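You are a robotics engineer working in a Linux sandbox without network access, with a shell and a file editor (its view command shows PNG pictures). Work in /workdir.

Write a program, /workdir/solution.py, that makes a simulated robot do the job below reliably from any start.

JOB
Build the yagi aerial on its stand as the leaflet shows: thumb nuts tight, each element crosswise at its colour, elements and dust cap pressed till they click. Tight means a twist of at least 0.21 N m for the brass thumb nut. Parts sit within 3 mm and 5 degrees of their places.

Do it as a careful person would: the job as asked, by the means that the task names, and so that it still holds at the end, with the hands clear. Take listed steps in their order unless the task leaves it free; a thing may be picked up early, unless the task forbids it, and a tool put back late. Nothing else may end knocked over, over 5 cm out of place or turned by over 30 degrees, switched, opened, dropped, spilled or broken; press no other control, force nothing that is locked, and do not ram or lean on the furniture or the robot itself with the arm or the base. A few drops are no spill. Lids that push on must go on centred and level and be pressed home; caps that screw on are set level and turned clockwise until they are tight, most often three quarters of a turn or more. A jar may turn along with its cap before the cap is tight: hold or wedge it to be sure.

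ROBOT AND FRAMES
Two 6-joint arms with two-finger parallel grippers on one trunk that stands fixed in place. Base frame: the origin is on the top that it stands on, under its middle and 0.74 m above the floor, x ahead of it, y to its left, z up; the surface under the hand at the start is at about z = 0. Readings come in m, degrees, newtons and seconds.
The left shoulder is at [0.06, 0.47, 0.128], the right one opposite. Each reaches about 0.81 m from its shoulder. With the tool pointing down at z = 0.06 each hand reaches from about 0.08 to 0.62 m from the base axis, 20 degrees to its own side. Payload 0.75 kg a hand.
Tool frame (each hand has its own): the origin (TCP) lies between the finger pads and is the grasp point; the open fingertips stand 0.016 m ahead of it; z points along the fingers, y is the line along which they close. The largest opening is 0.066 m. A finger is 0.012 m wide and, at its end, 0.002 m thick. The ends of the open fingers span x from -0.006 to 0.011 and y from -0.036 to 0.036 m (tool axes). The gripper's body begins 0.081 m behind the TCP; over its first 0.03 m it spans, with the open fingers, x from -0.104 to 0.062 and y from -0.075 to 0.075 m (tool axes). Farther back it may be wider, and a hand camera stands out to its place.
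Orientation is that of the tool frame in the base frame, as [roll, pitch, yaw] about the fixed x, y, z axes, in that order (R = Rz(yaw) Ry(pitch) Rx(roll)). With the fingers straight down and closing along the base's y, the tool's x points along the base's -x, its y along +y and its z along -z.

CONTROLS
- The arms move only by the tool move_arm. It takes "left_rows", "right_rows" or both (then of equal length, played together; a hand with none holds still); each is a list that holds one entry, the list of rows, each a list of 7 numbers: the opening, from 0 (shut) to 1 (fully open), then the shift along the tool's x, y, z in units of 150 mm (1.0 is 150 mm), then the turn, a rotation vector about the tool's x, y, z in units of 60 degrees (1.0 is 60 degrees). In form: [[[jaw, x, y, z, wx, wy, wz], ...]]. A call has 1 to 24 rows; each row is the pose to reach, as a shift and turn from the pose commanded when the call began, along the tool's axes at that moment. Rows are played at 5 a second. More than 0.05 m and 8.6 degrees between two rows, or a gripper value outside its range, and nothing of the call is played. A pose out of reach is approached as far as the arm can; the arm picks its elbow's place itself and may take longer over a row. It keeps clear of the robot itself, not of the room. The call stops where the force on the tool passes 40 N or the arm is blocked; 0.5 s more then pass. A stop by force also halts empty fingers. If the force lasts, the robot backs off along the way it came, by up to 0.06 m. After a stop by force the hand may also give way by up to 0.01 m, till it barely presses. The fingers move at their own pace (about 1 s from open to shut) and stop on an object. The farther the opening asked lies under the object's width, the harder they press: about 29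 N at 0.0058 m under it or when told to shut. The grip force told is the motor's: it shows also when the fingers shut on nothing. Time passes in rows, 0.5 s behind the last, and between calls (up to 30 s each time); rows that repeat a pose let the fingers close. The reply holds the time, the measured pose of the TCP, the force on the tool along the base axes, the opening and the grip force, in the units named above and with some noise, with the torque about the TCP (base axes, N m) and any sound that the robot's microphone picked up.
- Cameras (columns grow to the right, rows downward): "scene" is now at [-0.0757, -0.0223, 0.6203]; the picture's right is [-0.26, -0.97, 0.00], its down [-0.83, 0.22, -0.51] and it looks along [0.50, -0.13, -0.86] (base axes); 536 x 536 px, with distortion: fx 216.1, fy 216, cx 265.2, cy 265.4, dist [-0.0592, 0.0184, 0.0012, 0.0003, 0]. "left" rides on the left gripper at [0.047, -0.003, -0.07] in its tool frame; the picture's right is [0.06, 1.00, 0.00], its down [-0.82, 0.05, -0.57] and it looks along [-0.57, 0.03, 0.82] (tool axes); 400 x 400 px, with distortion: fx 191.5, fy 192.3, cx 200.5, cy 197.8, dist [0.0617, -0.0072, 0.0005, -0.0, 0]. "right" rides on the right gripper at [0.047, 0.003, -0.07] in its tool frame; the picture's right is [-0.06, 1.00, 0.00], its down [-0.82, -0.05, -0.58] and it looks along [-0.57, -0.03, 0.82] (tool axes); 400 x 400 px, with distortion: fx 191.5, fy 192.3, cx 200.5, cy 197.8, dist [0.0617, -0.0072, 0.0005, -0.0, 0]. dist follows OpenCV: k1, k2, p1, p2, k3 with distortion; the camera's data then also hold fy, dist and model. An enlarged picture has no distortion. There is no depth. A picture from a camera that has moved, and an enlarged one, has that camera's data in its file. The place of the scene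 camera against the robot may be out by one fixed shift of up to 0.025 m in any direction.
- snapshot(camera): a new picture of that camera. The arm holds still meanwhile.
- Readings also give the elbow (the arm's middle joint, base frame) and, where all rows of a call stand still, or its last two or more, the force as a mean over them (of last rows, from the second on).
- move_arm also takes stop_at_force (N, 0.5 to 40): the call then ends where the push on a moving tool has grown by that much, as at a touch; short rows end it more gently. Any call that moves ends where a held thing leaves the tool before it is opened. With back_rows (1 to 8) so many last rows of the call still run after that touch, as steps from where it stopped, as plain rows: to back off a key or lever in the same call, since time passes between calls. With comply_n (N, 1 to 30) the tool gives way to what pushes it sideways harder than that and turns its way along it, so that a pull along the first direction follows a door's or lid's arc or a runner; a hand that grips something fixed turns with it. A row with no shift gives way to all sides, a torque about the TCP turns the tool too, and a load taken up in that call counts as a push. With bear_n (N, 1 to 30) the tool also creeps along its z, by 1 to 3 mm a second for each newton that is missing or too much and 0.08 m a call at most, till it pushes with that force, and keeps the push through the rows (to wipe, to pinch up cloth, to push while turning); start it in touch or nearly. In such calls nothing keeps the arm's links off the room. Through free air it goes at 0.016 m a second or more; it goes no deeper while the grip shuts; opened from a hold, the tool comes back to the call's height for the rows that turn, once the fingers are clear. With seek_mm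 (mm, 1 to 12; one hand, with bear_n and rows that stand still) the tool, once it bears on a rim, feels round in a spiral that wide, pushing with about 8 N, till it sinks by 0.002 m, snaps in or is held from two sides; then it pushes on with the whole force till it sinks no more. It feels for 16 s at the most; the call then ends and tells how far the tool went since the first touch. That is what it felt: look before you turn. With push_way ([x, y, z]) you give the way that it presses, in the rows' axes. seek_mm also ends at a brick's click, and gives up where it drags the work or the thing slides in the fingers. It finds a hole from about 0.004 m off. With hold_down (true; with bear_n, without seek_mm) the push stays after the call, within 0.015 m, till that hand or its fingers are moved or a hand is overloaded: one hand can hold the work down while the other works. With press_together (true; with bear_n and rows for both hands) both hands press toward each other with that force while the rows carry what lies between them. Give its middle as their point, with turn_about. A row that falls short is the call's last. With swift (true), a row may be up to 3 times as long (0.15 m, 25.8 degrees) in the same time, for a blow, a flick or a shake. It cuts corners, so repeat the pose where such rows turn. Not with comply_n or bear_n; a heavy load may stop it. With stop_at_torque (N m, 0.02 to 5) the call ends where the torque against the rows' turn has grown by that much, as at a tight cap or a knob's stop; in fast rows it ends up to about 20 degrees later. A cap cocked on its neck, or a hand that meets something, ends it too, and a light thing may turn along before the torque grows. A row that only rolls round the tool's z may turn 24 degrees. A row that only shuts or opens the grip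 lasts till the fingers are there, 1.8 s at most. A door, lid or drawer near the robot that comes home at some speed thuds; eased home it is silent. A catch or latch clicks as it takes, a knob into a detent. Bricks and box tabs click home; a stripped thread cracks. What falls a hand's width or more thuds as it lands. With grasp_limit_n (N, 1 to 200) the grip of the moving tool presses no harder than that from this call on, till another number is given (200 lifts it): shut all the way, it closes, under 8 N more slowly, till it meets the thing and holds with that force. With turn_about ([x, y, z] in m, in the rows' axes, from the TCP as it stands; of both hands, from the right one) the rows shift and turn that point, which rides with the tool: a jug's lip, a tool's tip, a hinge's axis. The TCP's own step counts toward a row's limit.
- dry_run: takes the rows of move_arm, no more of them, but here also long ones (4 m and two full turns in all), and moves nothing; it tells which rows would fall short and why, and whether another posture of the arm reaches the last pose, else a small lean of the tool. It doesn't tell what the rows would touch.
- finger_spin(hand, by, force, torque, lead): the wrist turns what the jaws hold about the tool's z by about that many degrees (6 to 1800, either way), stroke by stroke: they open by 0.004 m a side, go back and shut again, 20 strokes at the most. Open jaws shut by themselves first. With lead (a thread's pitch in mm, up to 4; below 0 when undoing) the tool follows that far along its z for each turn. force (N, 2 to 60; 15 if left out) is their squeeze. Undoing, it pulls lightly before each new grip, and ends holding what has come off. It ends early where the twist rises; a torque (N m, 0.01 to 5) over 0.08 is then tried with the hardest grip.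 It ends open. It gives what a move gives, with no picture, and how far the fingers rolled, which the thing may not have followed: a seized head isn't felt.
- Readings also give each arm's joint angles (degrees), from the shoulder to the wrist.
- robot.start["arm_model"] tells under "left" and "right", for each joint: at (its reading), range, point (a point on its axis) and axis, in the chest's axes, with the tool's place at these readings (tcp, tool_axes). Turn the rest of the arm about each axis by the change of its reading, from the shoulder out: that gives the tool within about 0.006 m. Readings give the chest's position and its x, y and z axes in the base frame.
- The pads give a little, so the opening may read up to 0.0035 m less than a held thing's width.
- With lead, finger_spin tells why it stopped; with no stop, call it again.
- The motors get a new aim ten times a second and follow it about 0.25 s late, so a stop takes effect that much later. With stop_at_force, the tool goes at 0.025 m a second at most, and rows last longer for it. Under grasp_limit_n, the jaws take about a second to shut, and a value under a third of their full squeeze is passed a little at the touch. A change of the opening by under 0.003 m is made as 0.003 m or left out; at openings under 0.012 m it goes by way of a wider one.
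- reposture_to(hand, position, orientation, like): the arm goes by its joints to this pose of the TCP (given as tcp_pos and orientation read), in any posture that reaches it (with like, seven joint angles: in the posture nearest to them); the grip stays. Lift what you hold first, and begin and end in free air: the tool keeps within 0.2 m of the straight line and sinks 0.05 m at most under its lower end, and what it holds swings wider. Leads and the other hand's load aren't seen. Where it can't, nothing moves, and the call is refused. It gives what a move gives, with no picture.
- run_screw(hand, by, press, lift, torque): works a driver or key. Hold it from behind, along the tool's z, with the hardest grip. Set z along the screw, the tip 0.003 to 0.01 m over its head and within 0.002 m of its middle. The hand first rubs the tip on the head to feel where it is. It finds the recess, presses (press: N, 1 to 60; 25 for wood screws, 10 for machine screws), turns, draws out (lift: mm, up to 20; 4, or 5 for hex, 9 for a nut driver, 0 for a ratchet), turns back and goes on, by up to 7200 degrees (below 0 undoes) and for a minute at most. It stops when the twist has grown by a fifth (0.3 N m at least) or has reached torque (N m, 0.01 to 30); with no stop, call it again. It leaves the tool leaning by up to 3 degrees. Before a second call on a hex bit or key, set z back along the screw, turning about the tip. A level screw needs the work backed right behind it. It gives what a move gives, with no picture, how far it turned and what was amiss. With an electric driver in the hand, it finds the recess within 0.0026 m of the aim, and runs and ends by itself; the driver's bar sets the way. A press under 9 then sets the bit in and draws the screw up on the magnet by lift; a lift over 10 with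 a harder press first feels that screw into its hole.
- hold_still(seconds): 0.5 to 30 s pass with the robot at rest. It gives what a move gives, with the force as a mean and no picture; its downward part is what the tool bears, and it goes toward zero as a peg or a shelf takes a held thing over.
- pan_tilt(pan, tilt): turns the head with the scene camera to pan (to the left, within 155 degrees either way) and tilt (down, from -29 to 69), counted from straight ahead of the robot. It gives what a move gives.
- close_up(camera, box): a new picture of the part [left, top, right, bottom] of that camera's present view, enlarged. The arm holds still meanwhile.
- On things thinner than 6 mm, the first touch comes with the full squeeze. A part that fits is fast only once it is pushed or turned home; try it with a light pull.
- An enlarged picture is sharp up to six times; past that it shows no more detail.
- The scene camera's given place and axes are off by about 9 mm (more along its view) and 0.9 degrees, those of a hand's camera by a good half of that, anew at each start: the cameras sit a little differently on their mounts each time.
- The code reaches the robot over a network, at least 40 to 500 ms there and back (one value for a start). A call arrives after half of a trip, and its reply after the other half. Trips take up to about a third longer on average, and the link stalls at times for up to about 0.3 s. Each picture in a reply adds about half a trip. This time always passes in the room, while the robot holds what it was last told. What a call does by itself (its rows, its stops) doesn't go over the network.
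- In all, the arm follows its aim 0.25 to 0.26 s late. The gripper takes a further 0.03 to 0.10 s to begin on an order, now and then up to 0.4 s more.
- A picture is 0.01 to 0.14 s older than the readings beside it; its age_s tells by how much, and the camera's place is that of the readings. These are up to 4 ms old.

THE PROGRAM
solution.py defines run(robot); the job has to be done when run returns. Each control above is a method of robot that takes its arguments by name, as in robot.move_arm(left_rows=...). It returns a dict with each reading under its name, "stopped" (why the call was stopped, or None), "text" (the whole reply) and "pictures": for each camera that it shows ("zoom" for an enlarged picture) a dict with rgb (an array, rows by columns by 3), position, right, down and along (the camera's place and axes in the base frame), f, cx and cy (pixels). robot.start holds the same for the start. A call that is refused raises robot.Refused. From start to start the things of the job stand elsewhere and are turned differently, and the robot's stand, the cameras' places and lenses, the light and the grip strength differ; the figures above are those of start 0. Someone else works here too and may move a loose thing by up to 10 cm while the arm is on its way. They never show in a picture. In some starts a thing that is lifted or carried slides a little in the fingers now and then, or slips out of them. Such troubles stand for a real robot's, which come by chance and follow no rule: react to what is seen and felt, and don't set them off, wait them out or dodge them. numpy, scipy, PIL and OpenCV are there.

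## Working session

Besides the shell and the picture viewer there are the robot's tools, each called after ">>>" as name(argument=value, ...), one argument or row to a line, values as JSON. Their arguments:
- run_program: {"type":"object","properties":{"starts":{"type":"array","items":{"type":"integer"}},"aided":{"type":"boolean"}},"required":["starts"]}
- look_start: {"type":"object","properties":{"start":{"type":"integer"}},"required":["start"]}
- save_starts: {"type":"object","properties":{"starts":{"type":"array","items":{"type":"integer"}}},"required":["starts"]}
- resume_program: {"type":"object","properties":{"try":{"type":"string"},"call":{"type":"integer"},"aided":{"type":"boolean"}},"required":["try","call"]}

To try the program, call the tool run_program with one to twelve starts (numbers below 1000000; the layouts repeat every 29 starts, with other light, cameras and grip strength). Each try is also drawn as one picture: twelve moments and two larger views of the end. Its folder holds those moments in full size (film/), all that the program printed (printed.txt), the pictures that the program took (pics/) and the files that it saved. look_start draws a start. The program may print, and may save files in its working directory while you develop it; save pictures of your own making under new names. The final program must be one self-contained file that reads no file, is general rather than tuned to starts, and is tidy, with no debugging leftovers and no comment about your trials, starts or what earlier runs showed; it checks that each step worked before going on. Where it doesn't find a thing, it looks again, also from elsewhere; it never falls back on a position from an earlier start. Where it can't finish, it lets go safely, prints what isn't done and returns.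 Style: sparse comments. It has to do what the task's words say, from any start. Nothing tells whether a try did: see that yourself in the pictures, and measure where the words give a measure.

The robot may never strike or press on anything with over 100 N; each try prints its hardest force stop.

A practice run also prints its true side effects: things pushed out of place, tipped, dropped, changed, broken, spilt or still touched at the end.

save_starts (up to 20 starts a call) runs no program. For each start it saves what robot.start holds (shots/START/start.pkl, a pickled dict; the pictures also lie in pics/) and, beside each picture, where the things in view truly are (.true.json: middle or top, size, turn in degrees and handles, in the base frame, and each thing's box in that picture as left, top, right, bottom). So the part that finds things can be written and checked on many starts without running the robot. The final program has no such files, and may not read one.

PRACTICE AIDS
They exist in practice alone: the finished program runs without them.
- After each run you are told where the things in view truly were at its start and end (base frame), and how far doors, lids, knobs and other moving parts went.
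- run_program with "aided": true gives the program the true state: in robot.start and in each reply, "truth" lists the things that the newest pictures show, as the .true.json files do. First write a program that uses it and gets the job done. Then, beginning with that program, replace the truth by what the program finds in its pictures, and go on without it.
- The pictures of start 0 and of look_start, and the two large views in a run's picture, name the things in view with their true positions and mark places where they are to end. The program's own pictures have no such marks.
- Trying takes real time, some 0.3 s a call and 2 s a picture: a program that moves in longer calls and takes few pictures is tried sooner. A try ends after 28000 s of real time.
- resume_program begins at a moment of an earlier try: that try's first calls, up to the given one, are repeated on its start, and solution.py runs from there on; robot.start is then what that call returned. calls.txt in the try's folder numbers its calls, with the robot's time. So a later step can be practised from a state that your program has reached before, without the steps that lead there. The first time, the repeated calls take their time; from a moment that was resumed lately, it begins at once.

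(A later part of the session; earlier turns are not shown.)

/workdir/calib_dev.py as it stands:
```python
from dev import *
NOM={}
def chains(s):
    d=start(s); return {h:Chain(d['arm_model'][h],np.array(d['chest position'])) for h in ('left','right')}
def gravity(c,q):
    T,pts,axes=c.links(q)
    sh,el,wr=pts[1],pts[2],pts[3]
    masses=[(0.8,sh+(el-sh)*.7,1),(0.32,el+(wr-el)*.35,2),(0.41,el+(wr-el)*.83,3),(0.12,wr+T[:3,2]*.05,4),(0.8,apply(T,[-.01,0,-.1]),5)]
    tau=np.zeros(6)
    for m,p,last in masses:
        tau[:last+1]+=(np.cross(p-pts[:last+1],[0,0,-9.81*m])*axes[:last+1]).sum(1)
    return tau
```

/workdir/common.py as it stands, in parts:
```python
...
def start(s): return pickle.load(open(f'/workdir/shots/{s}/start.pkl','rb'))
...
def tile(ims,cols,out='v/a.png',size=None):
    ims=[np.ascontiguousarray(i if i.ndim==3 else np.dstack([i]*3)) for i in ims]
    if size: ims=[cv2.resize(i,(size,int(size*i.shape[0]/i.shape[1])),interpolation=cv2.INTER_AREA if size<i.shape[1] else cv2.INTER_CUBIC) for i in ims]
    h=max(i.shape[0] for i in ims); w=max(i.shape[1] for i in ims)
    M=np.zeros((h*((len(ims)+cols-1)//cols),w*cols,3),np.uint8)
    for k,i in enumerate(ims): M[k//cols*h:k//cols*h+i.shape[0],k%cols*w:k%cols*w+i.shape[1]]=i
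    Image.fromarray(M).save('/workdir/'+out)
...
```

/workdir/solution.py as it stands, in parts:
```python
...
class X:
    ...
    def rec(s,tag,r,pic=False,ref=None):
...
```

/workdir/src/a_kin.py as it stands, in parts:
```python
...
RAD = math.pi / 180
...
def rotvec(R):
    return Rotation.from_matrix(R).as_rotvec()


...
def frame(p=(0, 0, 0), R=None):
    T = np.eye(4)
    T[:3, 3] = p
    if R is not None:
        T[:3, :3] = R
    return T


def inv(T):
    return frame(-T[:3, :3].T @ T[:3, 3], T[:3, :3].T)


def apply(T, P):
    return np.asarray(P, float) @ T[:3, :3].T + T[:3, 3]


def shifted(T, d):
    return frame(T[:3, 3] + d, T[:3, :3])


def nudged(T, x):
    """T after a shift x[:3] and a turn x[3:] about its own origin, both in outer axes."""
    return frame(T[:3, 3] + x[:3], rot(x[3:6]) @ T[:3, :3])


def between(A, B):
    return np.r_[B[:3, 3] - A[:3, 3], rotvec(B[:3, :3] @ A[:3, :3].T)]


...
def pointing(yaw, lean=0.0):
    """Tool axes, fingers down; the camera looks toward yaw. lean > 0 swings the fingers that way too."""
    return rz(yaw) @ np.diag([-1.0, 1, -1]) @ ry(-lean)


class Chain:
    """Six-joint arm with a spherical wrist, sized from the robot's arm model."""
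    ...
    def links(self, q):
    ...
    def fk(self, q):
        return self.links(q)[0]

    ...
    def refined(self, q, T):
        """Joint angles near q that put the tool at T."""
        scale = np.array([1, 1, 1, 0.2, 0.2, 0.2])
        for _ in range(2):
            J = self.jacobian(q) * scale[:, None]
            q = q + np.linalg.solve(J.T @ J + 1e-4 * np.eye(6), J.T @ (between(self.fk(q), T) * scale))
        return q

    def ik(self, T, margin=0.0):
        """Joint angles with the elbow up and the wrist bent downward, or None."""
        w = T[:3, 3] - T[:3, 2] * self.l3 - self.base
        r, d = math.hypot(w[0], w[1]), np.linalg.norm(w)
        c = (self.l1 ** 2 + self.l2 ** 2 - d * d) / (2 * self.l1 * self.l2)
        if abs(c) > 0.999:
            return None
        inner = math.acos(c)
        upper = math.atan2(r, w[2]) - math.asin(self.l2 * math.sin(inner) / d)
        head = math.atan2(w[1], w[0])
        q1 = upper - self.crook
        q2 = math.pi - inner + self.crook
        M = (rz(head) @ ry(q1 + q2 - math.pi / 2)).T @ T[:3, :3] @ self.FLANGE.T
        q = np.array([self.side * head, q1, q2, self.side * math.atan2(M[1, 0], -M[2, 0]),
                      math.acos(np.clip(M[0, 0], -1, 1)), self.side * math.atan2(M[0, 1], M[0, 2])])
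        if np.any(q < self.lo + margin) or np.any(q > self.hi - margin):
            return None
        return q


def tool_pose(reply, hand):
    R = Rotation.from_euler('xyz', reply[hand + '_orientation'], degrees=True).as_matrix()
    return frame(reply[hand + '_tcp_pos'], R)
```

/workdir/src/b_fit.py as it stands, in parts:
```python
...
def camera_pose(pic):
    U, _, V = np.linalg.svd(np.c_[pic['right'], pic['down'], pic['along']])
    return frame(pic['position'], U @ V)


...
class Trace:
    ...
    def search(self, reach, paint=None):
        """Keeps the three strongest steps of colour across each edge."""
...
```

View /workdir/v/a.png

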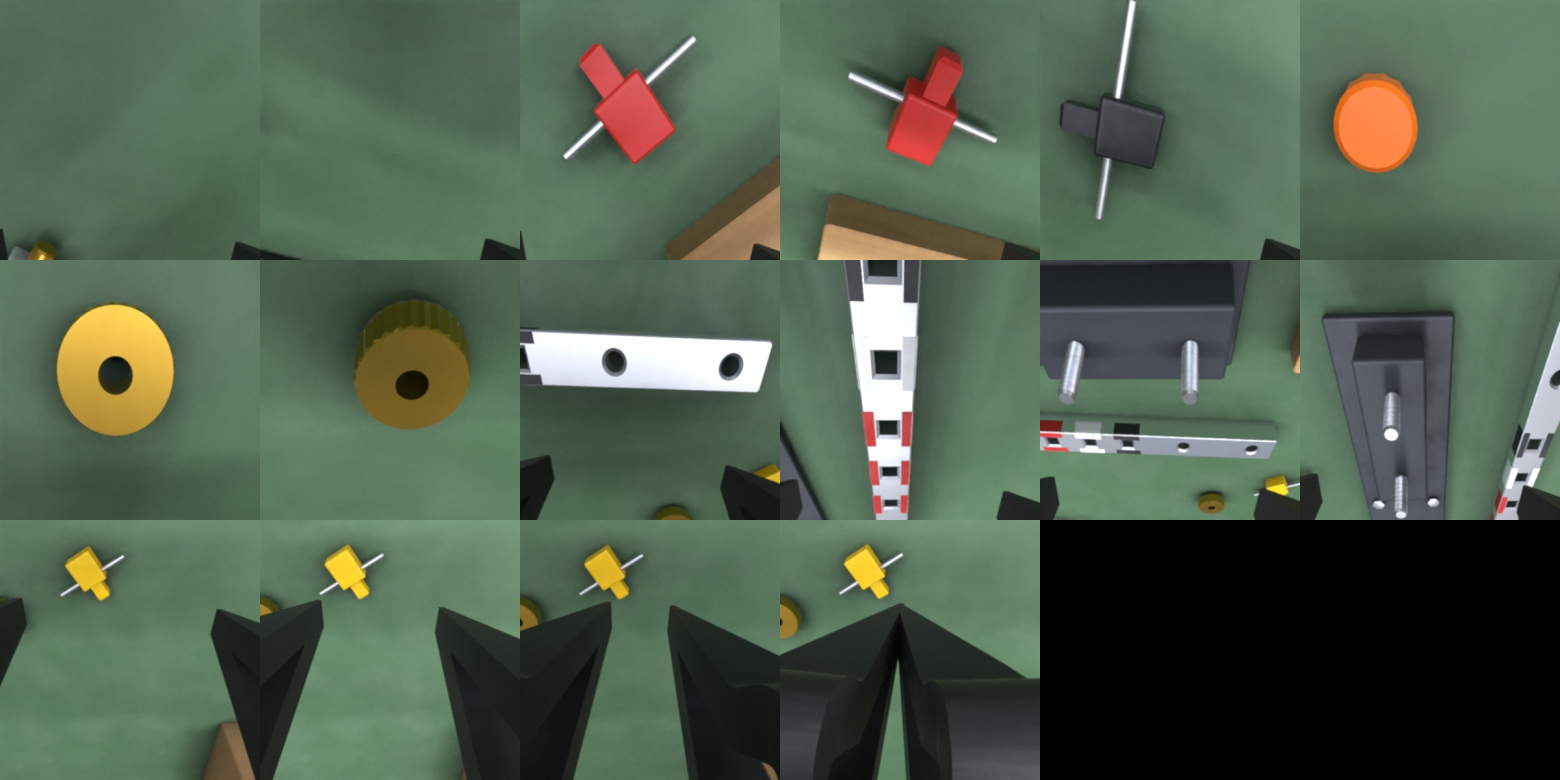

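View /workdir/v/b.png

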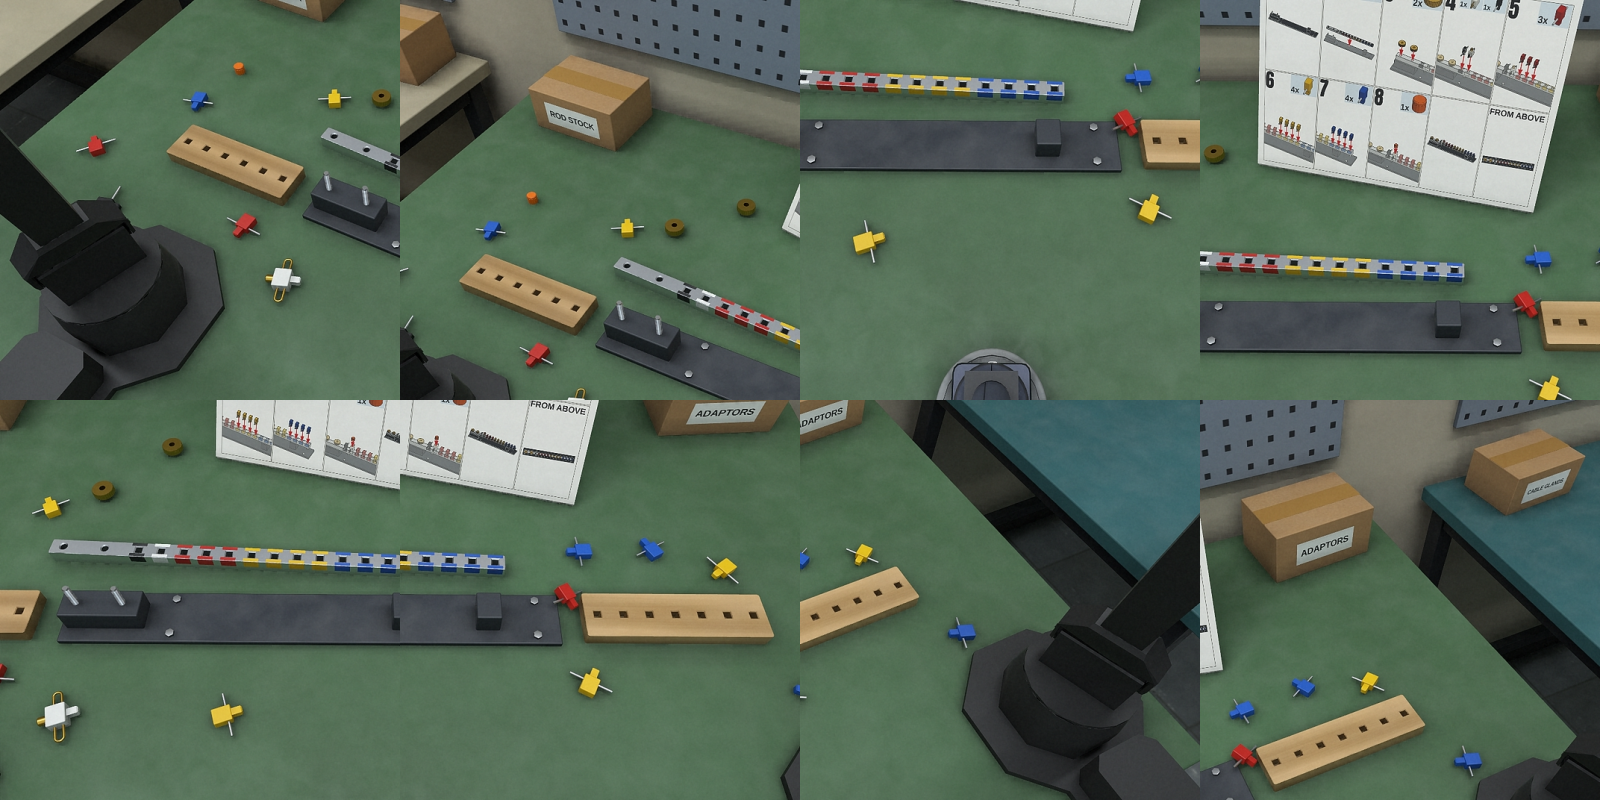

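```bash
cd /workdir; for r in 006 007 008; do ls runs/${r}_start1; done; head -50 runs/008_start1/log_right.txt | cut -c1-170; python3 - <<'E'
from common import *
d=start(0); print(d.keys()); 
o=pickle.load(open('runs/010_start1/out.pkl','rb')); print(o[-1]['r'].keys()); print({k:v for k,v in o[-1]['z'].items() if k!='rgb'})
E
```

```text
calls.txt
film
film.png
log.pkl
pics
printed.txt
solution.py
calls.txt
film
film.png
log_right.txt
pics
printed.txt
solution.py
calls.txt
film
film.png
log_right.pkl
log_right.txt
pics
printed.txt
solution.py
go 3.9 dq [ 0.04 -0.19  0.66 -0.92  0.18  0.47] dx [ 0.2 -4.7 -1.9] tau [-0.1  0.4  3.   0.   2.2] [-5.3 -8.1 -0.5] 
dither 7.3 dq [ 0.18  0.72  0.17 -0.8   0.14  0.45] dx [ 0.3 -2.  -6.1] tau [-0.4  1.4  2.3 -0.1  0.9] [-2.4 -4.9 -3.4] 
  hold 9.1 dq [ 0.21  0.71  0.12 -0.86  0.12  0.5 ] dx [ 0.4 -1.7 -5.8] tau [-0.1  0.9  2.1  0.   0.9] [-2.9 -4.8 -2.4] 
dither 12.5 dq [ 0.25  0.86  0.21 -0.73  0.18  0.32] dx [-0.4 -1.7 -7.4] tau [ 0.   0.4  0.2 -0.1  0.1] [ 0.1  0.3 -0.7] 
  hold 14.2 dq [ 0.24  0.86  0.17 -0.73  0.22  0.31] dx [-0.3 -1.7 -7.2] tau [ 0.2  0.6  0.2  0.  -0. ] [-0.1  0.9 -1. ] 
dither 17.6 dq [ 0.18  0.69  0.23 -0.79  0.11  0.65] dx [ 0.1 -2.1 -6.2] tau [-0.4  1.5  2.5 -0.1  1. ] [-2.5 -5.2 -3.6] 
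  hold 19.4 dq [ 0.18  0.62  0.26 -0.77  0.    0.65] dx [ 0.2 -1.9 -5.9] tau [-0.1  0.9  1.7  0.   0.7] [-2.2 -3.6 -2.1] 
dither 22.8 dq [ 0.25  0.88  0.09 -0.78  0.2   0.54] dx [ 0.  -1.4 -6.9] tau [-0.2  0.7  1.  -0.1  0.2] [-0.8 -2.2 -2.1] 
  hold 24.6 dq [ 0.25  0.78  0.16 -0.76  0.08  0.54] dx [-0.  -1.3 -6.6] tau [-0.1  0.6  0.9 -0.   0.2] [-0.8 -1.6 -2. ] 
z0.05 27.8 dq [-0.04  0.01 -0.35 -0.85  0.5   0.13] dx [ 2.9 -0.7  1.6] tau [ 0.1 -1.3 -1.3 -0.  -0.1] [0.5 1.9 3.2] 
z0.035 29.2 dq [-0.04  0.06 -0.49 -0.86  0.59  0.06] dx [ 3.1 -0.2  1.8] tau [ 0.3 -1.9 -1.7  0.1 -0.2] [0.1 2.4 4.3] 
z0.03 30.6 dq [-0.01  0.16 -0.5  -0.87  0.5   0.11] dx [2.9 0.1 1.1] tau [ 0.5 -1.7 -1.4  0.1 -0.1] [-0.4  2.   3.9] 
z0.025 31.9 dq [-0.04  0.02 -0.29 -0.81  0.35  0.06] dx [ 2.8 -0.4  1.2] tau [-0.  -1.7 -1.4  0.  -0.1] [0.6 1.7 4. ] 
z0.02 33.3 dq [-0.03  0.09 -0.35 -0.88  0.42  0.12] dx [ 2.9 -0.4  0.9] tau [ 0.1 -1.8 -1.4  0.  -0.1] [0.3 1.7 4.1] 
z0.015 34.7 dq [-0.05 -0.02 -0.5  -0.82  0.6   0.07] dx [3.  0.1 2.4] tau [ 0.  -4.5 -2.8 -0.1  0.1] [ 0.5  1.  10.5] 
z0.01 36.1 dq [-0.04 -0.6  -0.59 -0.84  1.13  0.09] dx [ 3.  -0.   7.3] tau [ 0.3 -7.4 -4.4  0.1  0.3] [-0.2  1.1 17.5] 
z0.005 37.6 dq [-0.03 -1.27 -0.57 -0.88  1.5   0.12] dx [ 3.   0.  12.4] tau [ 0.3 -9.9 -4.1  0.1  1.6] [-2.1 -4.4 25. ] 
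z0 39.0 dq [-0.04 -1.93 -0.56 -0.82  1.93  0.08] dx [ 2.9 -0.1 17.4] tau [  0.4 -13.   -4.7   0.2   2.5] [-3.5 -8.  33.4] 
z-0.005 40.7 dq [-0.23 -2.52 -0.69 -1.02  3.02 -0.1 ] dx [ 4.3 -2.3 22.5] tau [-0.7 -1.3 -0.  -0.3  0.5] [ 0.7 -3.   3.6] stopped in row 1 (right hand): the force on the 
dict_keys(['stopped', 'text', 'clock', 'left_tcp_pos', 'left_orientation', 'left_wrist_force', 'left_torque', 'left_gripper_width', 'left_finger_force', 'left_joint angles', 'left_elbow', 'right_tcp_pos', 'right_orientation', 'right_wrist_force', 'right_torque', 'right_gripper_width', 'right_finger_force', 'right_joint angles', 'right_elbow', 'chest position', 'chest axes', 'head pan, tilt', 'pictures', 'arm_model'])
dict_keys(['stopped', 'clock', 'left_tcp_pos', 'left_orientation', 'left_wrist_force', 'left_mean force', 'left_torque', 'left_gripper_width', 'left_finger_force', 'left_joint angles', 'left_elbow', 'right_tcp_pos', 'right_orientation', 'right_wrist_force', 'right_mean force', 'right_torque', 'right_gripper_width', 'right_finger_force', 'right_joint angles', 'right_elbow', 'chest position', 'chest axes', 'head pan, tilt', 'truth'])
{'position': array([ 0.25, -0.02,  0.29]), 'right': array([-0.09,  1.  , -0.01]), 'down': array([0.81, 0.08, 0.58]), 'along': array([ 0.58,  0.04, -0.81]), 'f': 303.9, 'cx': 200.6, 'cy': 299.7, 'age_s': 0.018}
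```

```bash
cd /workdir; python3 - <<'E'
from common import *
import collections
seen=collections.defaultdict(list)
for s in range(29):
    got={}
    for f in glob.glob(f'shots/{s}/pics/*.true.json'):
        for t in json.load(open(f))['things']:
            if not any(k in t['name'] for k in('director','nut','dipole','reflector','cap','boom')): got[t['name']]=t
    for n,t in got.items(): seen[n].append((s,t.get('centre'),t.get('size'),t.get('yaw'),t.get('tilt')))
for n,v in seen.items():
    print(n,len(v))
    for x in v[:29 if 'leaf' in n else 4]: print('  ',x)
E
```

```text
(no output)
```

```bash
cd /workdir; ls shots/0 shots/0/pics; python3 - <<'E'
from common import *
for s in (1,12,21):
    th=pickle.load(open(f'runs/010_start{s}/things.pkl','rb'))
    for k,t in th.items():
        if not any(w in t['name'] for w in('director','nut','dipole','reflector','cap')): print(s,{a:b for a,b in t.items() if a!='box'})
E
cat runs/008_start1/printed.txt | tail -20 | cut -c1-600; tail -5 runs/008_start1/calls.txt | cut -c1-300
```

```text
shots/0:
pics
start.pkl

shots/0/pics:
000_left.json
000_left.png
000_left.true.json
000_right.json
000_right.png
000_right.true.json
000_scene.json
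000_scene.png
000_scene.true.json
1 {'name': 'aerial boom', 'centre': [0.378, 0.154, 0.01], 'size': [0.49, 0.022, 0.02], 'yaw': -93.0, 'tilt': 0, 'foot_top_z': [0.0, 0.02]}
1 {'name': 'left element block', 'centre': [0.29, 0.485, 0.01], 'size': [0.192, 0.06, 0.02], 'yaw': -90.0, 'tilt': 0, 'foot_top_z': [0.0, 0.02]}
1 {'name': 'leaflet', 'centre': [0.621, -0.016, 0.133], 'size': [0.42, 0.193, 0.265], 'yaw': -103.0, 'tilt': 0, 'foot_top_z': [0.0, 0.265]}
1 {'name': 'right element block', 'centre': [0.29, -0.295, 0.01], 'size': [0.224, 0.06, 0.02], 'yaw': -90.0, 'tilt': 0, 'foot_top_z': [0.0, 0.02]}
12 {'name': 'aerial boom', 'centre': [0.39, 0.1, 0.01], 'size': [0.49, 0.022, 0.02], 'yaw': -90.0, 'tilt': 0, 'foot_top_z': [0.0, 0.02]}
12 {'name': 'left element block', 'centre': [0.29, 0.485, 0.01], 'size': [0.192, 0.06, 0.02], 'yaw': -90.0, 'tilt': 0, 'foot_top_z': [0.0, 0.02]}
12 {'name': 'leaflet', 'centre': [0.614, 0.073, 0.133], 'size': [0.42, 0.193, 0.265], 'yaw': -99.0, 'tilt': 0, 'foot_top_z': [0.0, 0.265]}
12 {'name': 'right element block', 'centre': [0.29, -0.295, 0.01], 'size': [0.224, 0.06, 0.02], 'yaw': -90.0, 'tilt': 0, 'foot_top_z': [0.0, 0.02]}
21 {'name': 'aerial boom', 'centre': [0.353, -0.081, 0.01], 'size': [0.49, 0.022, 0.02], 'yaw': -90.0, 'tilt': 0, 'foot_top_z': [0.0, 0.02]}
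left_wrist_force: [-1.1, 0.9, 0.1]
left_torque: [0.01, -0.03, 0.02]
left_gripper_width: 0.066
left_finger_force: 0.0
left_joint angles: [36.1, -9.0, 0.0, 75.8, 0.0, 113.7, 36.1]
left_elbow: [0.07, 0.4631, 0.4339]
right_tcp_pos: [0.2043, -0.0523, 0.0175]
right_orientation: [-179.6, 0.8, -159.6]
right_wrist_force: [0.7, -3.0, 3.6]
right_torque: [0.03, 0.05, 0.04]
right_gripper_width: 0.0094
right_finger_force: 0.0
right_joint angles: [71.3, 25.8, 0.0, 95.3, -0.9, 58.7, 51.3]
right_elbow: [0.119, -0.2951, 0.3721]
right joints allow a turn about the tool's z of: [120.0, -220.0]
chest position: [0.0, -0.0001, 0.1281]
chest axes: [[1.0, 0.0, 0.0], [0.0, 1.0, 0.0], [0.0, 0.0, 1.0]]
head pan, tilt: [7.6, 51.4]
stops so far: 1, the hardest at 48 N
stopped in row 1 (right hand): the force on the tool passed its limit at 48 N (the readings are from after the stop); the commanded pose is now the measured one
26 37.9 s snapshot
27 39.0 s move_arm
28 39.3 s snapshot
29 40.7 s move_arm
30 41.0 s snapshot
```

```bash
cd /workdir; cat > src/d_arm.py <<'E'


class Trouble(Exception):
    """A step did not work out."""


class Arm:
    """One arm: its readings, its errors as far as they are known, and moves that allow for joint friction."""
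    BAND = np.array([0.25, 0.85, 0.55, 0.35, 0.4, 0.3]) * RAD

    def __init__(self, robot, hand):
        self.robot, self.hand = robot, hand
        self.chain = Chain(robot.start['arm_model'][hand], np.array(robot.start['chest position']))
        self.nominal_eye = inv(tool_pose(robot.start, hand)) @ camera_pose(robot.start['pictures'][hand])
        self.errors = np.zeros(18)
        self.band, self.sag, self.way = self.BAND.copy(), np.zeros(6), np.zeros(6)
        self.jaw, self.load = 1.0, None
        self.note(robot.start)
        self.aim, self.order = self.q.copy(), self.chain.fk(self.q)

    def angles(self, T):
        q = self.chain.ik(T)
        return self.chain.refined(self.q, T) if q is None or abs(q - self.q).max() > 0.02 else q

    def note(self, reply):
        self.reply = reply
        self.q = np.array(reply[self.hand + '_joint angles'])[Chain.USED] * RAD
        self.q = self.angles(tool_pose(reply, self.hand))
        self.width = reply[self.hand + '_gripper_width']
        return reply

    def bent(self, q, errors=None):
        e = self.errors if errors is None else errors
        return e[:6] + e[6:12] * self.chain.weight(q)

    def pose(self, q=None, errors=None):
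        q = self.q if q is None else q
        return self.chain.fk(q + self.bent(q, errors))

    def mount(self, errors=None):
        return nudged(self.nominal_eye, (self.errors if errors is None else errors)[12:])

    def solve(self, T, margin=4 * RAD):
        """The readings at which the tool is truly at T, or None."""
        q = self.chain.ik(T)
        if q is None:
            return None
        q = q - self.bent(q - self.bent(q))
        return q if self.chain.allows(q, margin) else None

    def sync(self):
        T = self.chain.fk(self.q)
        self.note(self.robot.reposture_to(hand=self.hand, position=list(T[:3, 3]), like=self.reply[self.hand + '_joint angles'],
                                          orientation=list(Rotation.from_matrix(T[:3, :3]).as_euler('xyz', degrees=True))))
        self.aim, self.order = self.angles(T), T

    def send(self, aims, **options):
        """Plays joint aims as rows; returns why it stopped, if it did."""
        poses, last = [], self.aim
        for aim in aims:
            poses += self.chain.steps(last, aim)
            last = aim
        for k in range(0, len(poses), 24):
            back = inv(self.order)
            rows = [[self.jaw, *(D[:3, 3] / 0.15), *(rotvec(D[:3, :3]) / RAD / 60)] for D in (back @ T for T in poses[k:k + 24])]
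            self.note(self.robot.move_arm(**{self.hand + '_rows': [np.array(rows).tolist()]}, **options))
            if self.reply['stopped']:
                self.forget()
                return self.reply['stopped']
            self.order = poses[k:k + 24][-1]
        self.aim = np.array(last)
        return None

    def forget(self):
        self.aim, self.order = self.q.copy(), tool_pose(self.reply, self.hand)
        self.way[:] = 0

    def follow(self, path, learn=True, **options):
        """Goes along a path of readings, leading each joint by its sag and friction."""
        before, former, aims = self.q, self.way.copy(), []
        aim, at = self.aim, self.q
        for q in path:
            moving = abs(q - at) > 0.03 * RAD
            self.way = np.where(moving, np.sign(q - at), self.way)
            aim = np.where(moving, q + self.sag + self.way * self.band, aim)
            at = np.where(moving, q, at)
            aims.append(aim)
        stop = self.send(aims + [aim], **options)
        if learn and not stop:
            sliding = ((self.q - before) * self.way > 0.02 * RAD) | (len(path) > 1)
            behind = (path[-1] - self.q) * self.way
            change = np.where(sliding, aim - self.q - self.way * self.band - self.sag, self.way * np.maximum(behind, 0))
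            turned = (former * self.way < 0) & (abs(self.q - before).max() < 4 * RAD)
            self.band = np.clip(self.band + np.where(turned, 0.3 * change * self.way, 0), 0.4 * self.BAND, 2 * self.BAND)
            self.sag = self.sag + change * np.where(turned, 0.7, 1)
        return stop
E
python3 - <<'E'
import re
p='/workdir/src/a_kin.py'; s=open(p).read()
s=s.replace('''        if np.any(q < self.lo + margin) or np.any(q > self.hi - margin):
            return None
        return q
''','''        return q if self.allows(q, margin) else None

    def allows(self, q, margin):
        return bool(np.all(q > self.lo + margin) and np.all(q < self.hi - margin))

    def weight(self, q):
        """The torque of the arm's weight on each joint."""
        T, pts, axes = self.links(q)
        shoulder, elbow, wrist = pts[1:4]
        places = np.array([shoulder + 0.7 * (elbow - shoulder), elbow + 0.35 * (wrist - elbow), elbow + 0.83 * (wrist - elbow),
                           wrist + 0.05 * T[:3, 2], apply(T, [-0.01, 0, -0.1])])
        carried = np.triu(np.ones((6, 5)), -1) * [0.8, 0.32, 0.41, 0.12, 0.8]
        lever = carried @ places - carried.sum(1)[:, None] * pts
        return 9.81 * (lever[:, 0] * axes[:, 1] - lever[:, 1] * axes[:, 0])

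    def steps(self, a, b):
        """Tool poses from the angles a to b, no farther apart than two rows may be."""
        count = 1
        while True:
            poses = [self.fk(a + (b - a) * k / count) for k in range(count + 1)]
            D = np.array([between(*pair) for pair in zip(poses, poses[1:])])
            excess = max(np.linalg.norm(D[:, :3], axis=1).max() / 0.047, np.linalg.norm(D[:, 3:], axis=1).max() / RAD / 8.3)
            if excess <= 1:
                return poses[1:]
            count = math.ceil(count * excess)
''')
open(p,'w').write(s)
E
cat > src/x2.py <<'E'
import pickle
def run(robot):
    np.set_printoptions(precision=2,suppress=True,linewidth=170)
    A={h:Arm(robot,h) for h in('left','right')}
    for a in A.values(): a.sync()
    l=A['left']; l.follow([l.solve(frame([.16,.72,.3],pointing(70*RAD)))])
    a=A['right']; rng=np.random.default_rng(0); log=[]; f=open('log.txt','w')
    for P,R in (([.29,0,.13],pointing(90*RAD,50*RAD)),([.29,-.35,.13],pointing(90*RAD,50*RAD)),([.25,-.1,.12],pointing(30*RAD))):
        T0=frame(P,R); a.follow([a.solve(shifted(T0,[0,0,.05]))]); 
        for k in range(8):
            T=shifted(T0,rng.normal(size=3)*[.003,.003,0])
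            for j,dz in enumerate((.02,0,0,0,-.008,-.02)):
                G=shifted(T,[0,0,dz]); q=a.solve(G); q0=a.q; a.follow([q]); 
                e=between(G,a.pose()); rec=dict(k=k,j=j,q=q,q0=q0,m=a.q,aim=a.aim,way=a.way.copy(),t=a.reply['clock'])
                print(k,j,'err',e[:3]*1e3,'dq',(a.q-q)/RAD,'want',(q-q0)/RAD,'band',a.band/RAD,file=f,flush=True)
                if j==3 and k%2:
                    a.note(robot.hold_still(seconds=3)); e=between(G,a.pose()); rec['m2']=a.q
                    print('   hold',e[:3]*1e3,'dq',(a.q-q)/RAD,file=f,flush=True)
                log.append(rec)
    pickle.dump(log,open('log.pkl','wb'))
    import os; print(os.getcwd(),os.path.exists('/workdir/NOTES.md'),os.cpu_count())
E
cat src/a_kin.py src/b_fit.py src/d_arm.py src/x2.py > solution.py
python3 - <<'E'
import sys; sys.path.insert(0,'/workdir')
from calib_dev import *
c=chains(0)['left']; q=np.array([.3,.2,1.2,.5,1.2,.3]); print(gravity(c,q),c.weight(q))
E
```

```text
[ 0.    7.02  4.46 -0.34  0.45  0.05] [-0.    7.02  4.46 -0.34  0.45  0.05]
```

>>> run_program(
  starts=[1],
  aided=true,
)

```text
start 1: the program ran to its end; ended at 239 s after 162 calls; force stops 0; side effects: none; picture: runs/011_start1/film.png
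truly, at the start (base frame, m): aerial boom middle [0.378, 0.154, 0.01], turned -93.0 degrees; brass thumb nut middle [0.59, 0.279, 0.008], turned -62.0 degrees; brass thumb nut middle [0.498, 0.361, 0.008], turned -172.0 degrees; black reflector middle [0.158, 0.598, 0.006], turned -76.0 degrees; white dipole middle [0.162, 0.323, 0.008], turned -70.0 degrees; red director middle [0.208, 0.415, 0.006], turned 176.0 degrees; red director middle [0.234, 0.693, 0.006], turned 52.0 degrees; red director middle [0.32, -0.168, 0.009], turned 89.0 degrees; yellow director middle [0.47, 0.429, 0.006], turned 30.0 degrees; yellow director middle [0.166, 0.137, 0.006], turned -71.0 degrees; yellow director middle [0.366, -0.38, 0.006], turned 125.0 degrees; yellow director middle [0.208, -0.182, 0.006], turned -28.0 degrees; blue director middle [0.371, 0.616, 0.006], turned -164.0 degrees; blue director middle [0.395, -0.193, 0.006], turned 93.0 degrees; blue director middle [0.195, -0.432, 0.006], turned 70.0 degrees; blue director middle [0.401, -0.291, 0.006], turned 29.0 degrees
truly, at the end (base frame, m): aerial boom middle [0.378, 0.154, 0.01], turned -93.0 degrees; brass thumb nut middle [0.59, 0.279, 0.008], turned -62.0 degrees; brass thumb nut middle [0.498, 0.361, 0.008], turned -172.0 degrees; black reflector middle [0.158, 0.598, 0.006], turned -76.0 degrees; white dipole middle [0.162, 0.323, 0.008], turned -70.0 degrees; red director middle [0.208, 0.415, 0.006], turned 176.0 degrees; red director middle [0.234, 0.693, 0.006], turned 52.0 degrees; red director middle [0.32, -0.168, 0.009], turned 89.0 degrees; yellow director middle [0.47, 0.429, 0.006], turned 30.0 degrees; yellow director middle [0.166, 0.137, 0.006], turned -71.0 degrees; yellow director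 middle [0.366, -0.38, 0.006], turned 125.0 degrees; yellow director middle [0.208, -0.182, 0.006], turned -28.0 degrees; blue director middle [0.371, 0.616, 0.006], turned -164.0 degrees; blue director middle [0.395, -0.193, 0.006], turned 93.0 degrees; blue director middle [0.195, -0.432, 0.006], turned 70.0 degrees; orange dust cap middle [0.461, 0.603, 0.007], turned 154.0 degrees
/workdir/runs/011_start1 True 2
```

```bash
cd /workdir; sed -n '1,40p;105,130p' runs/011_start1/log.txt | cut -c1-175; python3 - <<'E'
from common import *
import re
L=[l for l in open('runs/011_start1/log.txt') if not l.startswith(' ')]
E=np.array([[float(v) for v in re.search(r'err \[(.*?)\]',l).group(1).split()] for l in L]).reshape(3,8,6,3)
print(np.sqrt((E[:,1:]**2).mean(1)))
E
```

```text
0 0 err [ 2.42 -0.8   0.  ] dq [-0.24  0.04 -0.05 -0.06 -0.08 -0.03] want [-0.12  1.03  2.47  5.93 -3.01 -7.07] band [0.25 0.85 0.55 0.35 0.4  0.3 ]
0 1 err [-2.58  0.7   0.6 ] dq [ 0.23 -0.12  0.11  0.2   0.09 -0.08] want [ 0.24  1.7   1.81  4.75 -1.78 -5.51] band [0.25 0.85 0.55 0.35 0.4  0.3 ]
0 2 err [3.02 0.5  2.3 ] dq [-0.12  0.03 -0.67 -1.37  0.07  1.44] want [-0.23  0.12 -0.11 -0.2  -0.09  0.08] band [0.21 0.85 0.35 0.14 0.4  0.12]
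0 3 err [-0.58  0.2  -0.8 ] dq [ 0.04  0.06  0.15  0.49 -0.1  -0.61] want [ 0.12 -0.03  0.67  1.37 -0.07 -1.44] band [0.2  0.87 0.3  0.14 0.4  0.12]
0 4 err [0.62 0.5  1.3 ] dq [-0.05 -0.04 -0.04  0.44 -0.06 -0.37] want [-0.04  0.69  0.48  1.53 -0.57 -1.74] band [0.19 0.88 0.3  0.14 0.4  0.12]
0 5 err [-0.18  0.2   0.2 ] dq [-0.02  0.04 -0.1  -0.09  0.19  0.22] want [ 0.05  1.23  0.92  2.74 -0.85 -3.31] band [0.19 0.88 0.3  0.14 0.4  0.12]
1 0 err [ 0.49 -2.19 -4.5 ] dq [-0.3   0.37 -0.02 -0.65  0.7   0.46] want [-0.07 -3.88 -2.91 -9.67  3.27 11.15] band [0.19 0.88 0.3  0.14 0.4  0.12]
1 1 err [-0.41  1.81  4.2 ] dq [ 0.38 -0.43  0.02  0.1  -0.82 -0.1 ] want [ 0.3   1.37  1.78  5.35 -2.56 -6.02] band [0.19 0.88 0.3  0.14 0.4  0.12]
1 2 err [-1.81 -0.79 -1.  ] dq [-0.04 -0.03  0.27  0.47  0.36 -0.66] want [-0.38  0.43 -0.02 -0.1   0.82  0.1 ] band [0.18 0.88 0.3  0.28 0.29 0.32]
1 3 err [ 0.49  0.71 -0.2 ] dq [ 0.02  0.15 -0.18 -0.05 -0.03  0.26] want [ 0.04  0.03 -0.27 -0.47 -0.36  0.66] band [0.18 0.88 0.25 0.28 0.28 0.32]
   hold [0.69 1.11 0.1 ] dq [ 0.07  0.16 -0.26 -0.2  -0.13  0.45]
1 4 err [0.89 0.31 2.2 ] dq [-0.   -0.2  -0.    0.21 -0.26 -0.16] want [-0.07  0.59  0.89  2.22 -0.53 -2.81] band [0.18 0.88 0.25 0.22 0.28 0.27]
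1 5 err [ 0.49 -0.09 -0.  ] dq [-0.03  0.02 -0.09 -0.32  0.01  0.16] want [ 0.    1.39  0.88  2.97 -0.65 -3.53] band [0.18 0.88 0.25 0.22 0.28 0.27]
2 0 err [-0.81 -1.14 -5.2 ] dq [-0.12  0.39  0.31  0.43  0.24 -0.29] want [ -0.01  -2.73  -4.58 -10.13   3.7   12.06] band [0.18 0.88 0.25 0.22 0.28 0.27]
2 1 err [-0.51  1.46  4.2 ] dq [ 0.19 -0.35 -0.1   0.21 -0.25 -0.56] want [ 0.12  1.32  1.44  4.15 -2.11 -5.13] band [0.18 0.88 0.25 0.22 0.28 0.27]
2 2 err [-0.61 -0.74 -1.9 ] dq [ 0.05  0.09 -0.01 -0.79  0.15  1.06] want [-0.19  0.35  0.1  -0.21  0.25  0.56] band [0.19 0.88 0.25 0.14 0.24 0.12]
2 3 err [1.39 0.36 0.3 ] dq [-0.12  0.1  -0.1   0.37 -0.07 -0.19] want [-0.05 -0.09  0.01  0.79 -0.15 -1.06] band [0.19 0.91 0.25 0.14 0.22 0.12]
2 4 err [-1.31  1.36  1.3 ] dq [ 0.26 -0.08 -0.1  -0.13 -0.14  0.3 ] want [ 0.12  0.64  0.73  1.61 -0.6  -2.11] band [0.11 0.93 0.25 0.14 0.22 0.12]
2 5 err [-0.21 -0.24 -0.5 ] dq [-0.07  0.06  0.02  0.15  0.19 -0.28] want [-0.26  1.25  0.98  3.24 -0.78 -3.9 ] band [0.11 0.93 0.25 0.14 0.22 0.12]
3 0 err [-0.   -1.13 -2.1 ] dq [-0.14  0.13  0.09 -0.09  0.29  0.02] want [ 0.58 -5.09 -1.24 -9.18  2.53 11.13] band [0.11 0.93 0.25 0.14 0.22 0.12]
3 1 err [0.6  0.77 3.  ] dq [ 0.11 -0.25 -0.17 -0.36 -0.27  0.37] want [ 0.14  1.62  1.67  4.9  -2.15 -5.67] band [0.11 0.93 0.25 0.14 0.22 0.12]
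3 2 err [ 0.3   0.77 -0.3 ] dq [ 0.16  0.08 -0.11 -0.35 -0.34  0.55] want [-0.11  0.25  0.17  0.36  0.27 -0.37] band [0.16 0.93 0.25 0.14 0.32 0.12]
3 3 err [-0.6   0.17  0.4 ] dq [-0.18  0.06  0.06  1.1   0.47 -1.24] want [-0.16 -0.08  0.11  0.35  0.34 -0.55] band [0.16 0.95 0.25 0.14 0.32 0.12]
   hold [-0.8  -0.53  0.7 ] dq [-0.26 -0.04  0.15  1.11  0.64 -1.29]
3 4 err [ 1.1   0.17 -0.  ] dq [ 0.12 -0.02 -0.08 -0.69 -0.49  0.79] want [ 0.26  0.8   0.49  0.96 -1.3  -1.11] band [0.12 0.96 0.25 0.14 0.17 0.12]
3 5 err [-0.4  -0.53  0.1 ] dq [ 0.03 -0.12  0.1  -0.24 -0.04  0.17] want [-0.12  1.22  0.96  3.96 -0.41 -4.55] band [0.12 0.96 0.25 0.14 0.17 0.12]
4 0 err [-0.82 -1.04 -3.  ] dq [-0.06  0.18  0.16 -0.1   0.29  0.03] want [  0.46  -3.73  -3.17 -10.01   3.06  12.02] band [0.12 0.96 0.25 0.14 0.17 0.12]
4 1 err [0.78 1.16 2.5 ] dq [-0.03 -0.08 -0.14  0.61 -0.1  -0.32] want [ 0.06  1.58  1.6   4.99 -2.15 -5.76] band [0.12 0.96 0.25 0.14 0.17 0.12]
4 2 err [-0.02 -0.24 -1.1 ] dq [-0.    0.1  -0.02 -0.26  0.05  0.06] want [ 0.03  0.08  0.14 -0.61  0.1   0.32] band [0.12 0.96 0.25 0.14 0.16 0.12]
4 3 err [-0.32  0.06 -0.6 ] dq [-0.    0.07  0.03  0.18  0.06 -0.46] want [ 0.   -0.1   0.02  0.26 -0.05 -0.06] band [0.12 0.98 0.25 0.14 0.18 0.12]
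4 4 err [-0.22 -0.64  0.1 ] dq [ 0.04 -0.15  0.15 -0.24 -0.14  0.18] want [ 0.    0.69  0.6   1.93 -0.72 -1.99] band [0.12 1.03 0.25 0.14 0.18 0.12]
4 5 err [-0.02 -0.04  1.2 ] dq [ 0.05 -0.17 -0.01 -0.32 -0.1   0.58] want [-0.04  1.35  0.73  3.57 -0.76 -4.  ] band [0.14 1.03 0.25 0.14 0.18 0.12]
5 0 err [-1.1  -1.37 -1.3 ] dq [-0.16 -0.04  0.34  0.62  0.37 -0.69] want [-0.71 -3.21 -3.74 -9.97  4.09 11.01] band [0.14 1.03 0.25 0.14 0.18 0.12]
5 1 err [0.8  1.43 1.2 ] dq [ 0.09  0.06 -0.24  0.04 -0.26 -0.02] want [ 0.16  1.79  1.42  4.15 -2.22 -4.92] band [0.14 1.03 0.25 0.14 0.18 0.12]
5 2 err [ 0.3  -0.37  0.4 ] dq [-0.11 -0.02 -0.06 -0.05  0.24 -0.51] want [-0.09 -0.06  0.24 -0.04  0.26  0.02] band [0.1  1.02 0.25 0.14 0.16 0.12]
5 3 err [ 0.5  -0.37  0.7 ] dq [-0.05 -0.12  0.08  0.11 -0.09  0.34] want [ 0.11  0.02  0.06  0.05 -0.24  0.51] band [0.12 1.02 0.25 0.14 0.16 0.12]
   hold [ 0.2  -0.27  1.6 ] dq [-0.03 -0.22  0.09  0.17 -0.08  0.34]
5 4 err [ 0.2   0.53 -1.  ] dq [ 0.14  0.09  0.08  0.18 -0.46 -0.08] want [ 0.03  0.98  0.54  1.88 -0.58 -2.73] band [0.12 0.99 0.25 0.14 0.16 0.12]
5 5 err [-0.5   0.03  0.5 ] dq [-0.07 -0.01 -0.04  0.15  0.35 -0.22] want [-0.14  1.1   0.8   3.05 -0.44 -3.65] band [0.1  0.99 0.25 0.14 0.16 0.12]
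6 0 err [-0.93 -1.83 -3.1 ] dq [-0.06  0.08  0.21 -0.52  0.35  0.59] want [  0.07  -2.7   -4.66 -10.77   3.33  12.63] band [0.1  0.99 0.25 0.14 0.16 0.12]
0 0 err [ 0.9  -0.25 -1.9 ] dq [-0.2   0.28 -0.04  0.16  0.01 -0.14] want [-0.21  1.79  2.66 -0.24 -5.   -0.18] band [0.18 0.67 0.44 0.25 0.29 0.25]
0 1 err [-1.2   0.15  0.7 ] dq [ 0.22 -0.36  0.39 -0.13 -0.42 -0.15] want [ 0.2   0.66  2.6  -0.16 -3.52  0.14] band [0.11 0.67 0.44 0.25 0.29 0.3 ]
0 2 err [-0.8   0.05  0.6 ] dq [-0.11  0.11 -0.28  0.45  0.48  0.07] want [-0.22  0.36 -0.39  0.13  0.42  0.15] band [0.1  0.67 0.36 0.14 0.16 0.3 ]
0 3 err [ 0.6   0.35 -0.1 ] dq [-0.01  0.15 -0.2  -0.09  0.1  -0.28] want [ 0.11 -0.11  0.28 -0.45 -0.48 -0.07] band [0.1  0.72 0.42 0.14 0.19 0.21]
0 4 err [-0.9  -0.85 -1.8 ] dq [ 0.07 -0.02  0.39 -0.03 -0.23  0.28] want [ 0.01  0.29  1.15  0.09 -1.49  0.28] band [0.1  0.72 0.42 0.15 0.19 0.13]
0 5 err [-0.1   0.65  2.1 ] dq [ 0.08  0.14 -0.63 -0.06  0.77  0.2 ] want [-0.07  0.74  0.95  0.03 -1.84 -0.28] band [0.13 0.72 0.42 0.15 0.19 0.19]
1 0 err [ 0.82 -0.09 -2.3 ] dq [-0.12  0.3   0.03  0.03 -0.1  -0.13] want [ 0.77 -3.67 -2.2   0.06  5.59  0.65] band [0.13 0.72 0.42 0.15 0.19 0.19]
1 1 err [-0.38 -0.29  3.5 ] dq [-0.03 -0.61  0.19  0.12 -0.13 -0.06] want [ 0.12  0.68  2.53 -0.03 -3.43  0.13] band [0.13 0.91 0.36 0.15 0.16 0.19]
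1 2 err [-0.18 -0.49 -0.6 ] dq [ 0.06 -0.08  0.23 -0.14 -0.18  0.1 ] want [ 0.03  0.61 -0.19 -0.12  0.13  0.06] band [0.13 0.91 0.43 0.14 0.21 0.19]
1 3 err [0.42 0.81 0.4 ] dq [ 0.09  0.07 -0.19 -0.2   0.    0.15] want [-0.06  0.08 -0.23  0.14  0.18 -0.1 ] band [0.15 0.91 0.43 0.2  0.21 0.23]
   hold [0.82 1.31 0.7 ] dq [ 0.1   0.12 -0.31 -0.26 -0.    0.17]
1 4 err [-0.38 -0.39 -1.6 ] dq [ 0.05 -0.05  0.39 -0.06 -0.43  0.07] want [-0.1   0.33  1.26  0.26 -1.39 -0.17] band [0.15 0.91 0.31 0.2  0.16 0.23]
1 5 err [-0.38  0.41  0.5 ] dq [ 0.01  0.02 -0.13  0.15  0.14 -0.15] want [-0.05  0.79  0.95  0.06 -1.65 -0.07] band [0.15 0.91 0.31 0.2  0.16 0.23]
2 0 err [ 0.37 -1.19 -2.2 ] dq [-0.14  0.22  0.12  0.05  0.1  -0.26] want [ 0.1  -2.02 -4.96 -0.15  6.95  0.25] band [0.15 0.91 0.31 0.2  0.16 0.23]
2 1 err [0.57 0.51 1.6 ] dq [-0.03 -0.32  0.15 -0.02 -0.41 -0.12] want [ 0.14  0.76  2.43 -0.05 -3.63  0.26] band [0.15 0.91 0.31 0.2  0.16 0.23]
2 2 err [-0.43 -0.09 -0.3 ] dq [ 0.18  0.16 -0.17 -0.29  0.32  0.56] want [ 0.03  0.32 -0.15  0.02  0.41  0.12] band [0.15 0.91 0.26 0.2  0.16 0.23]
2 3 err [ 0.57  0.41 -0.6 ] dq [-0.14  0.22 -0.19  0.2   0.09 -0.49] want [-0.18 -0.16  0.17  0.29 -0.32 -0.56] band [0.11 0.97 0.32 0.14 0.19 0.12]
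2 4 err [ 0.97 -0.29  0.  ] dq [-0.12 -0.11  0.16 -0.03 -0.27 -0.02] want [ 0.14  0.23  1.14 -0.2  -1.49  0.49] band [0.15 1.   0.32 0.14 0.19 0.12]
2 5 err [ 0.27 -0.39  0.8 ] dq [-0.    0.03 -0.2  -0.12  0.37  0.14] want [ 0.12  0.85  1.18  0.03 -1.81  0.02] band [0.15 1.   0.32 0.14 0.19 0.12]
3 0 err [-1.19  0.55 -0.4 ] dq [ 0.06 -0.1   0.22  0.26 -0.28 -0.  ] want [-1.03 -2.48 -4.24  0.12  6.52 -1.17] band [0.15 1.   0.32 0.14 0.19 0.12]
3 1 err [0.81 0.45 0.2 ] dq [-0.04  0.08 -0.15 -0.06 -0.01 -0.03] want [-0.06  1.08  2.33 -0.26 -3.25  0.  ] band [0.15 0.98 0.37 0.14 0.18 0.12]
3 2 err [ 0.51 -0.05  0.  ] dq [-0.07  0.04 -0.05  0.    0.02 -0.27] want [ 0.04 -0.08  0.15  0.06  0.01  0.03] band [0.17 0.99 0.37 0.14 0.18 0.12]
3 3 err [-0.49  0.45 -0.1 ] dq [-0.02  0.02 -0.01  0.23 -0.03 -0.29] want [ 0.07 -0.04  0.05 -0.   -0.02  0.27] band [0.17 0.99 0.37 0.14 0.18 0.21]
   hold [-0.89  0.25  0.2 ] dq [ 0.02 -0.06  0.04  0.23 -0.01 -0.25]
3 4 err [-0.39 -0.85 -0.6 ] dq [ 0.1  -0.12  0.29 -0.23 -0.15  0.47] want [-0.02  0.51  0.9  -0.23 -1.39  0.25] band [0.17 1.03 0.37 0.14 0.18 0.21]
3 5 err [ 1.91 -0.65  0.4 ] dq [-0.27  0.25 -0.45 -0.01  0.56 -0.37] want [-0.1   0.86  1.05  0.23 -1.93 -0.47] band [0.1  1.03 0.37 0.14 0.18 0.12]
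[[[0.74 1.41 3.26]
  [0.84 1.4  3.01]
  [0.89 0.62 1.18]
  [0.73 0.5  0.61]
  [0.8  0.8  1.18]
  [0.39 0.27 0.54]]

 [[0.65 0.43 1.35]
  [0.63 0.39 1.21]
  [0.41 0.16 0.96]
  [0.42 0.42 0.65]
  [0.44 0.34 0.29]
  [0.55 0.51 0.4 ]]

 [[0.65 1.3  1.72]
  [0.63 0.99 1.8 ]
  [0.43 0.63 0.46]
  [0.75 0.89 1.46]
  [0.71 0.87 1.1 ]
  [0.82 0.55 0.57]]]
```

```bash
cd /workdir; cat > t.py <<'E'
from common import *
R=np.pi/180
L=pickle.load(open('runs/011_start1/log.pkl','rb'))
ims=[]
for pose in (0,2):
  for j in range(6):
    im=np.full((260,520,3),255,np.uint8)
    S=L[pose*48:(pose+1)*48]
    lead=np.array([(r['aim'][j]-r['m'][j])/R for r in S]); dm=np.array([(r['m'][j]-r['q0'][j])/R for r in S])
    x=np.sign(dm)*np.sqrt(abs(dm))
    cv2.line(im,(260,0),(260,260),(180,180,180)); 
    mid=np.median(lead)
    for g in (-1,-.5,0,.5,1): cv2.line(im,(0,int(130-g*100)),(520,int(130-g*100)),(220,220,220))
    for a,b,r in zip(x,lead,S): cv2.circle(im,(int(260+a*70),int(130-(b-mid)*100)),3,[(255,0,0),(0,0,255),(0,150,0),(0,150,0),(0,0,0),(0,0,0)][r['j']],-1)
    cv2.putText(im,f'p{pose} j{j} mid {mid:.2f}',(5,15),0,.5,(0,0,0)); ims.append(im)
tile(ims,3)
E
python3 t.py
```

```text
(no output)
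```

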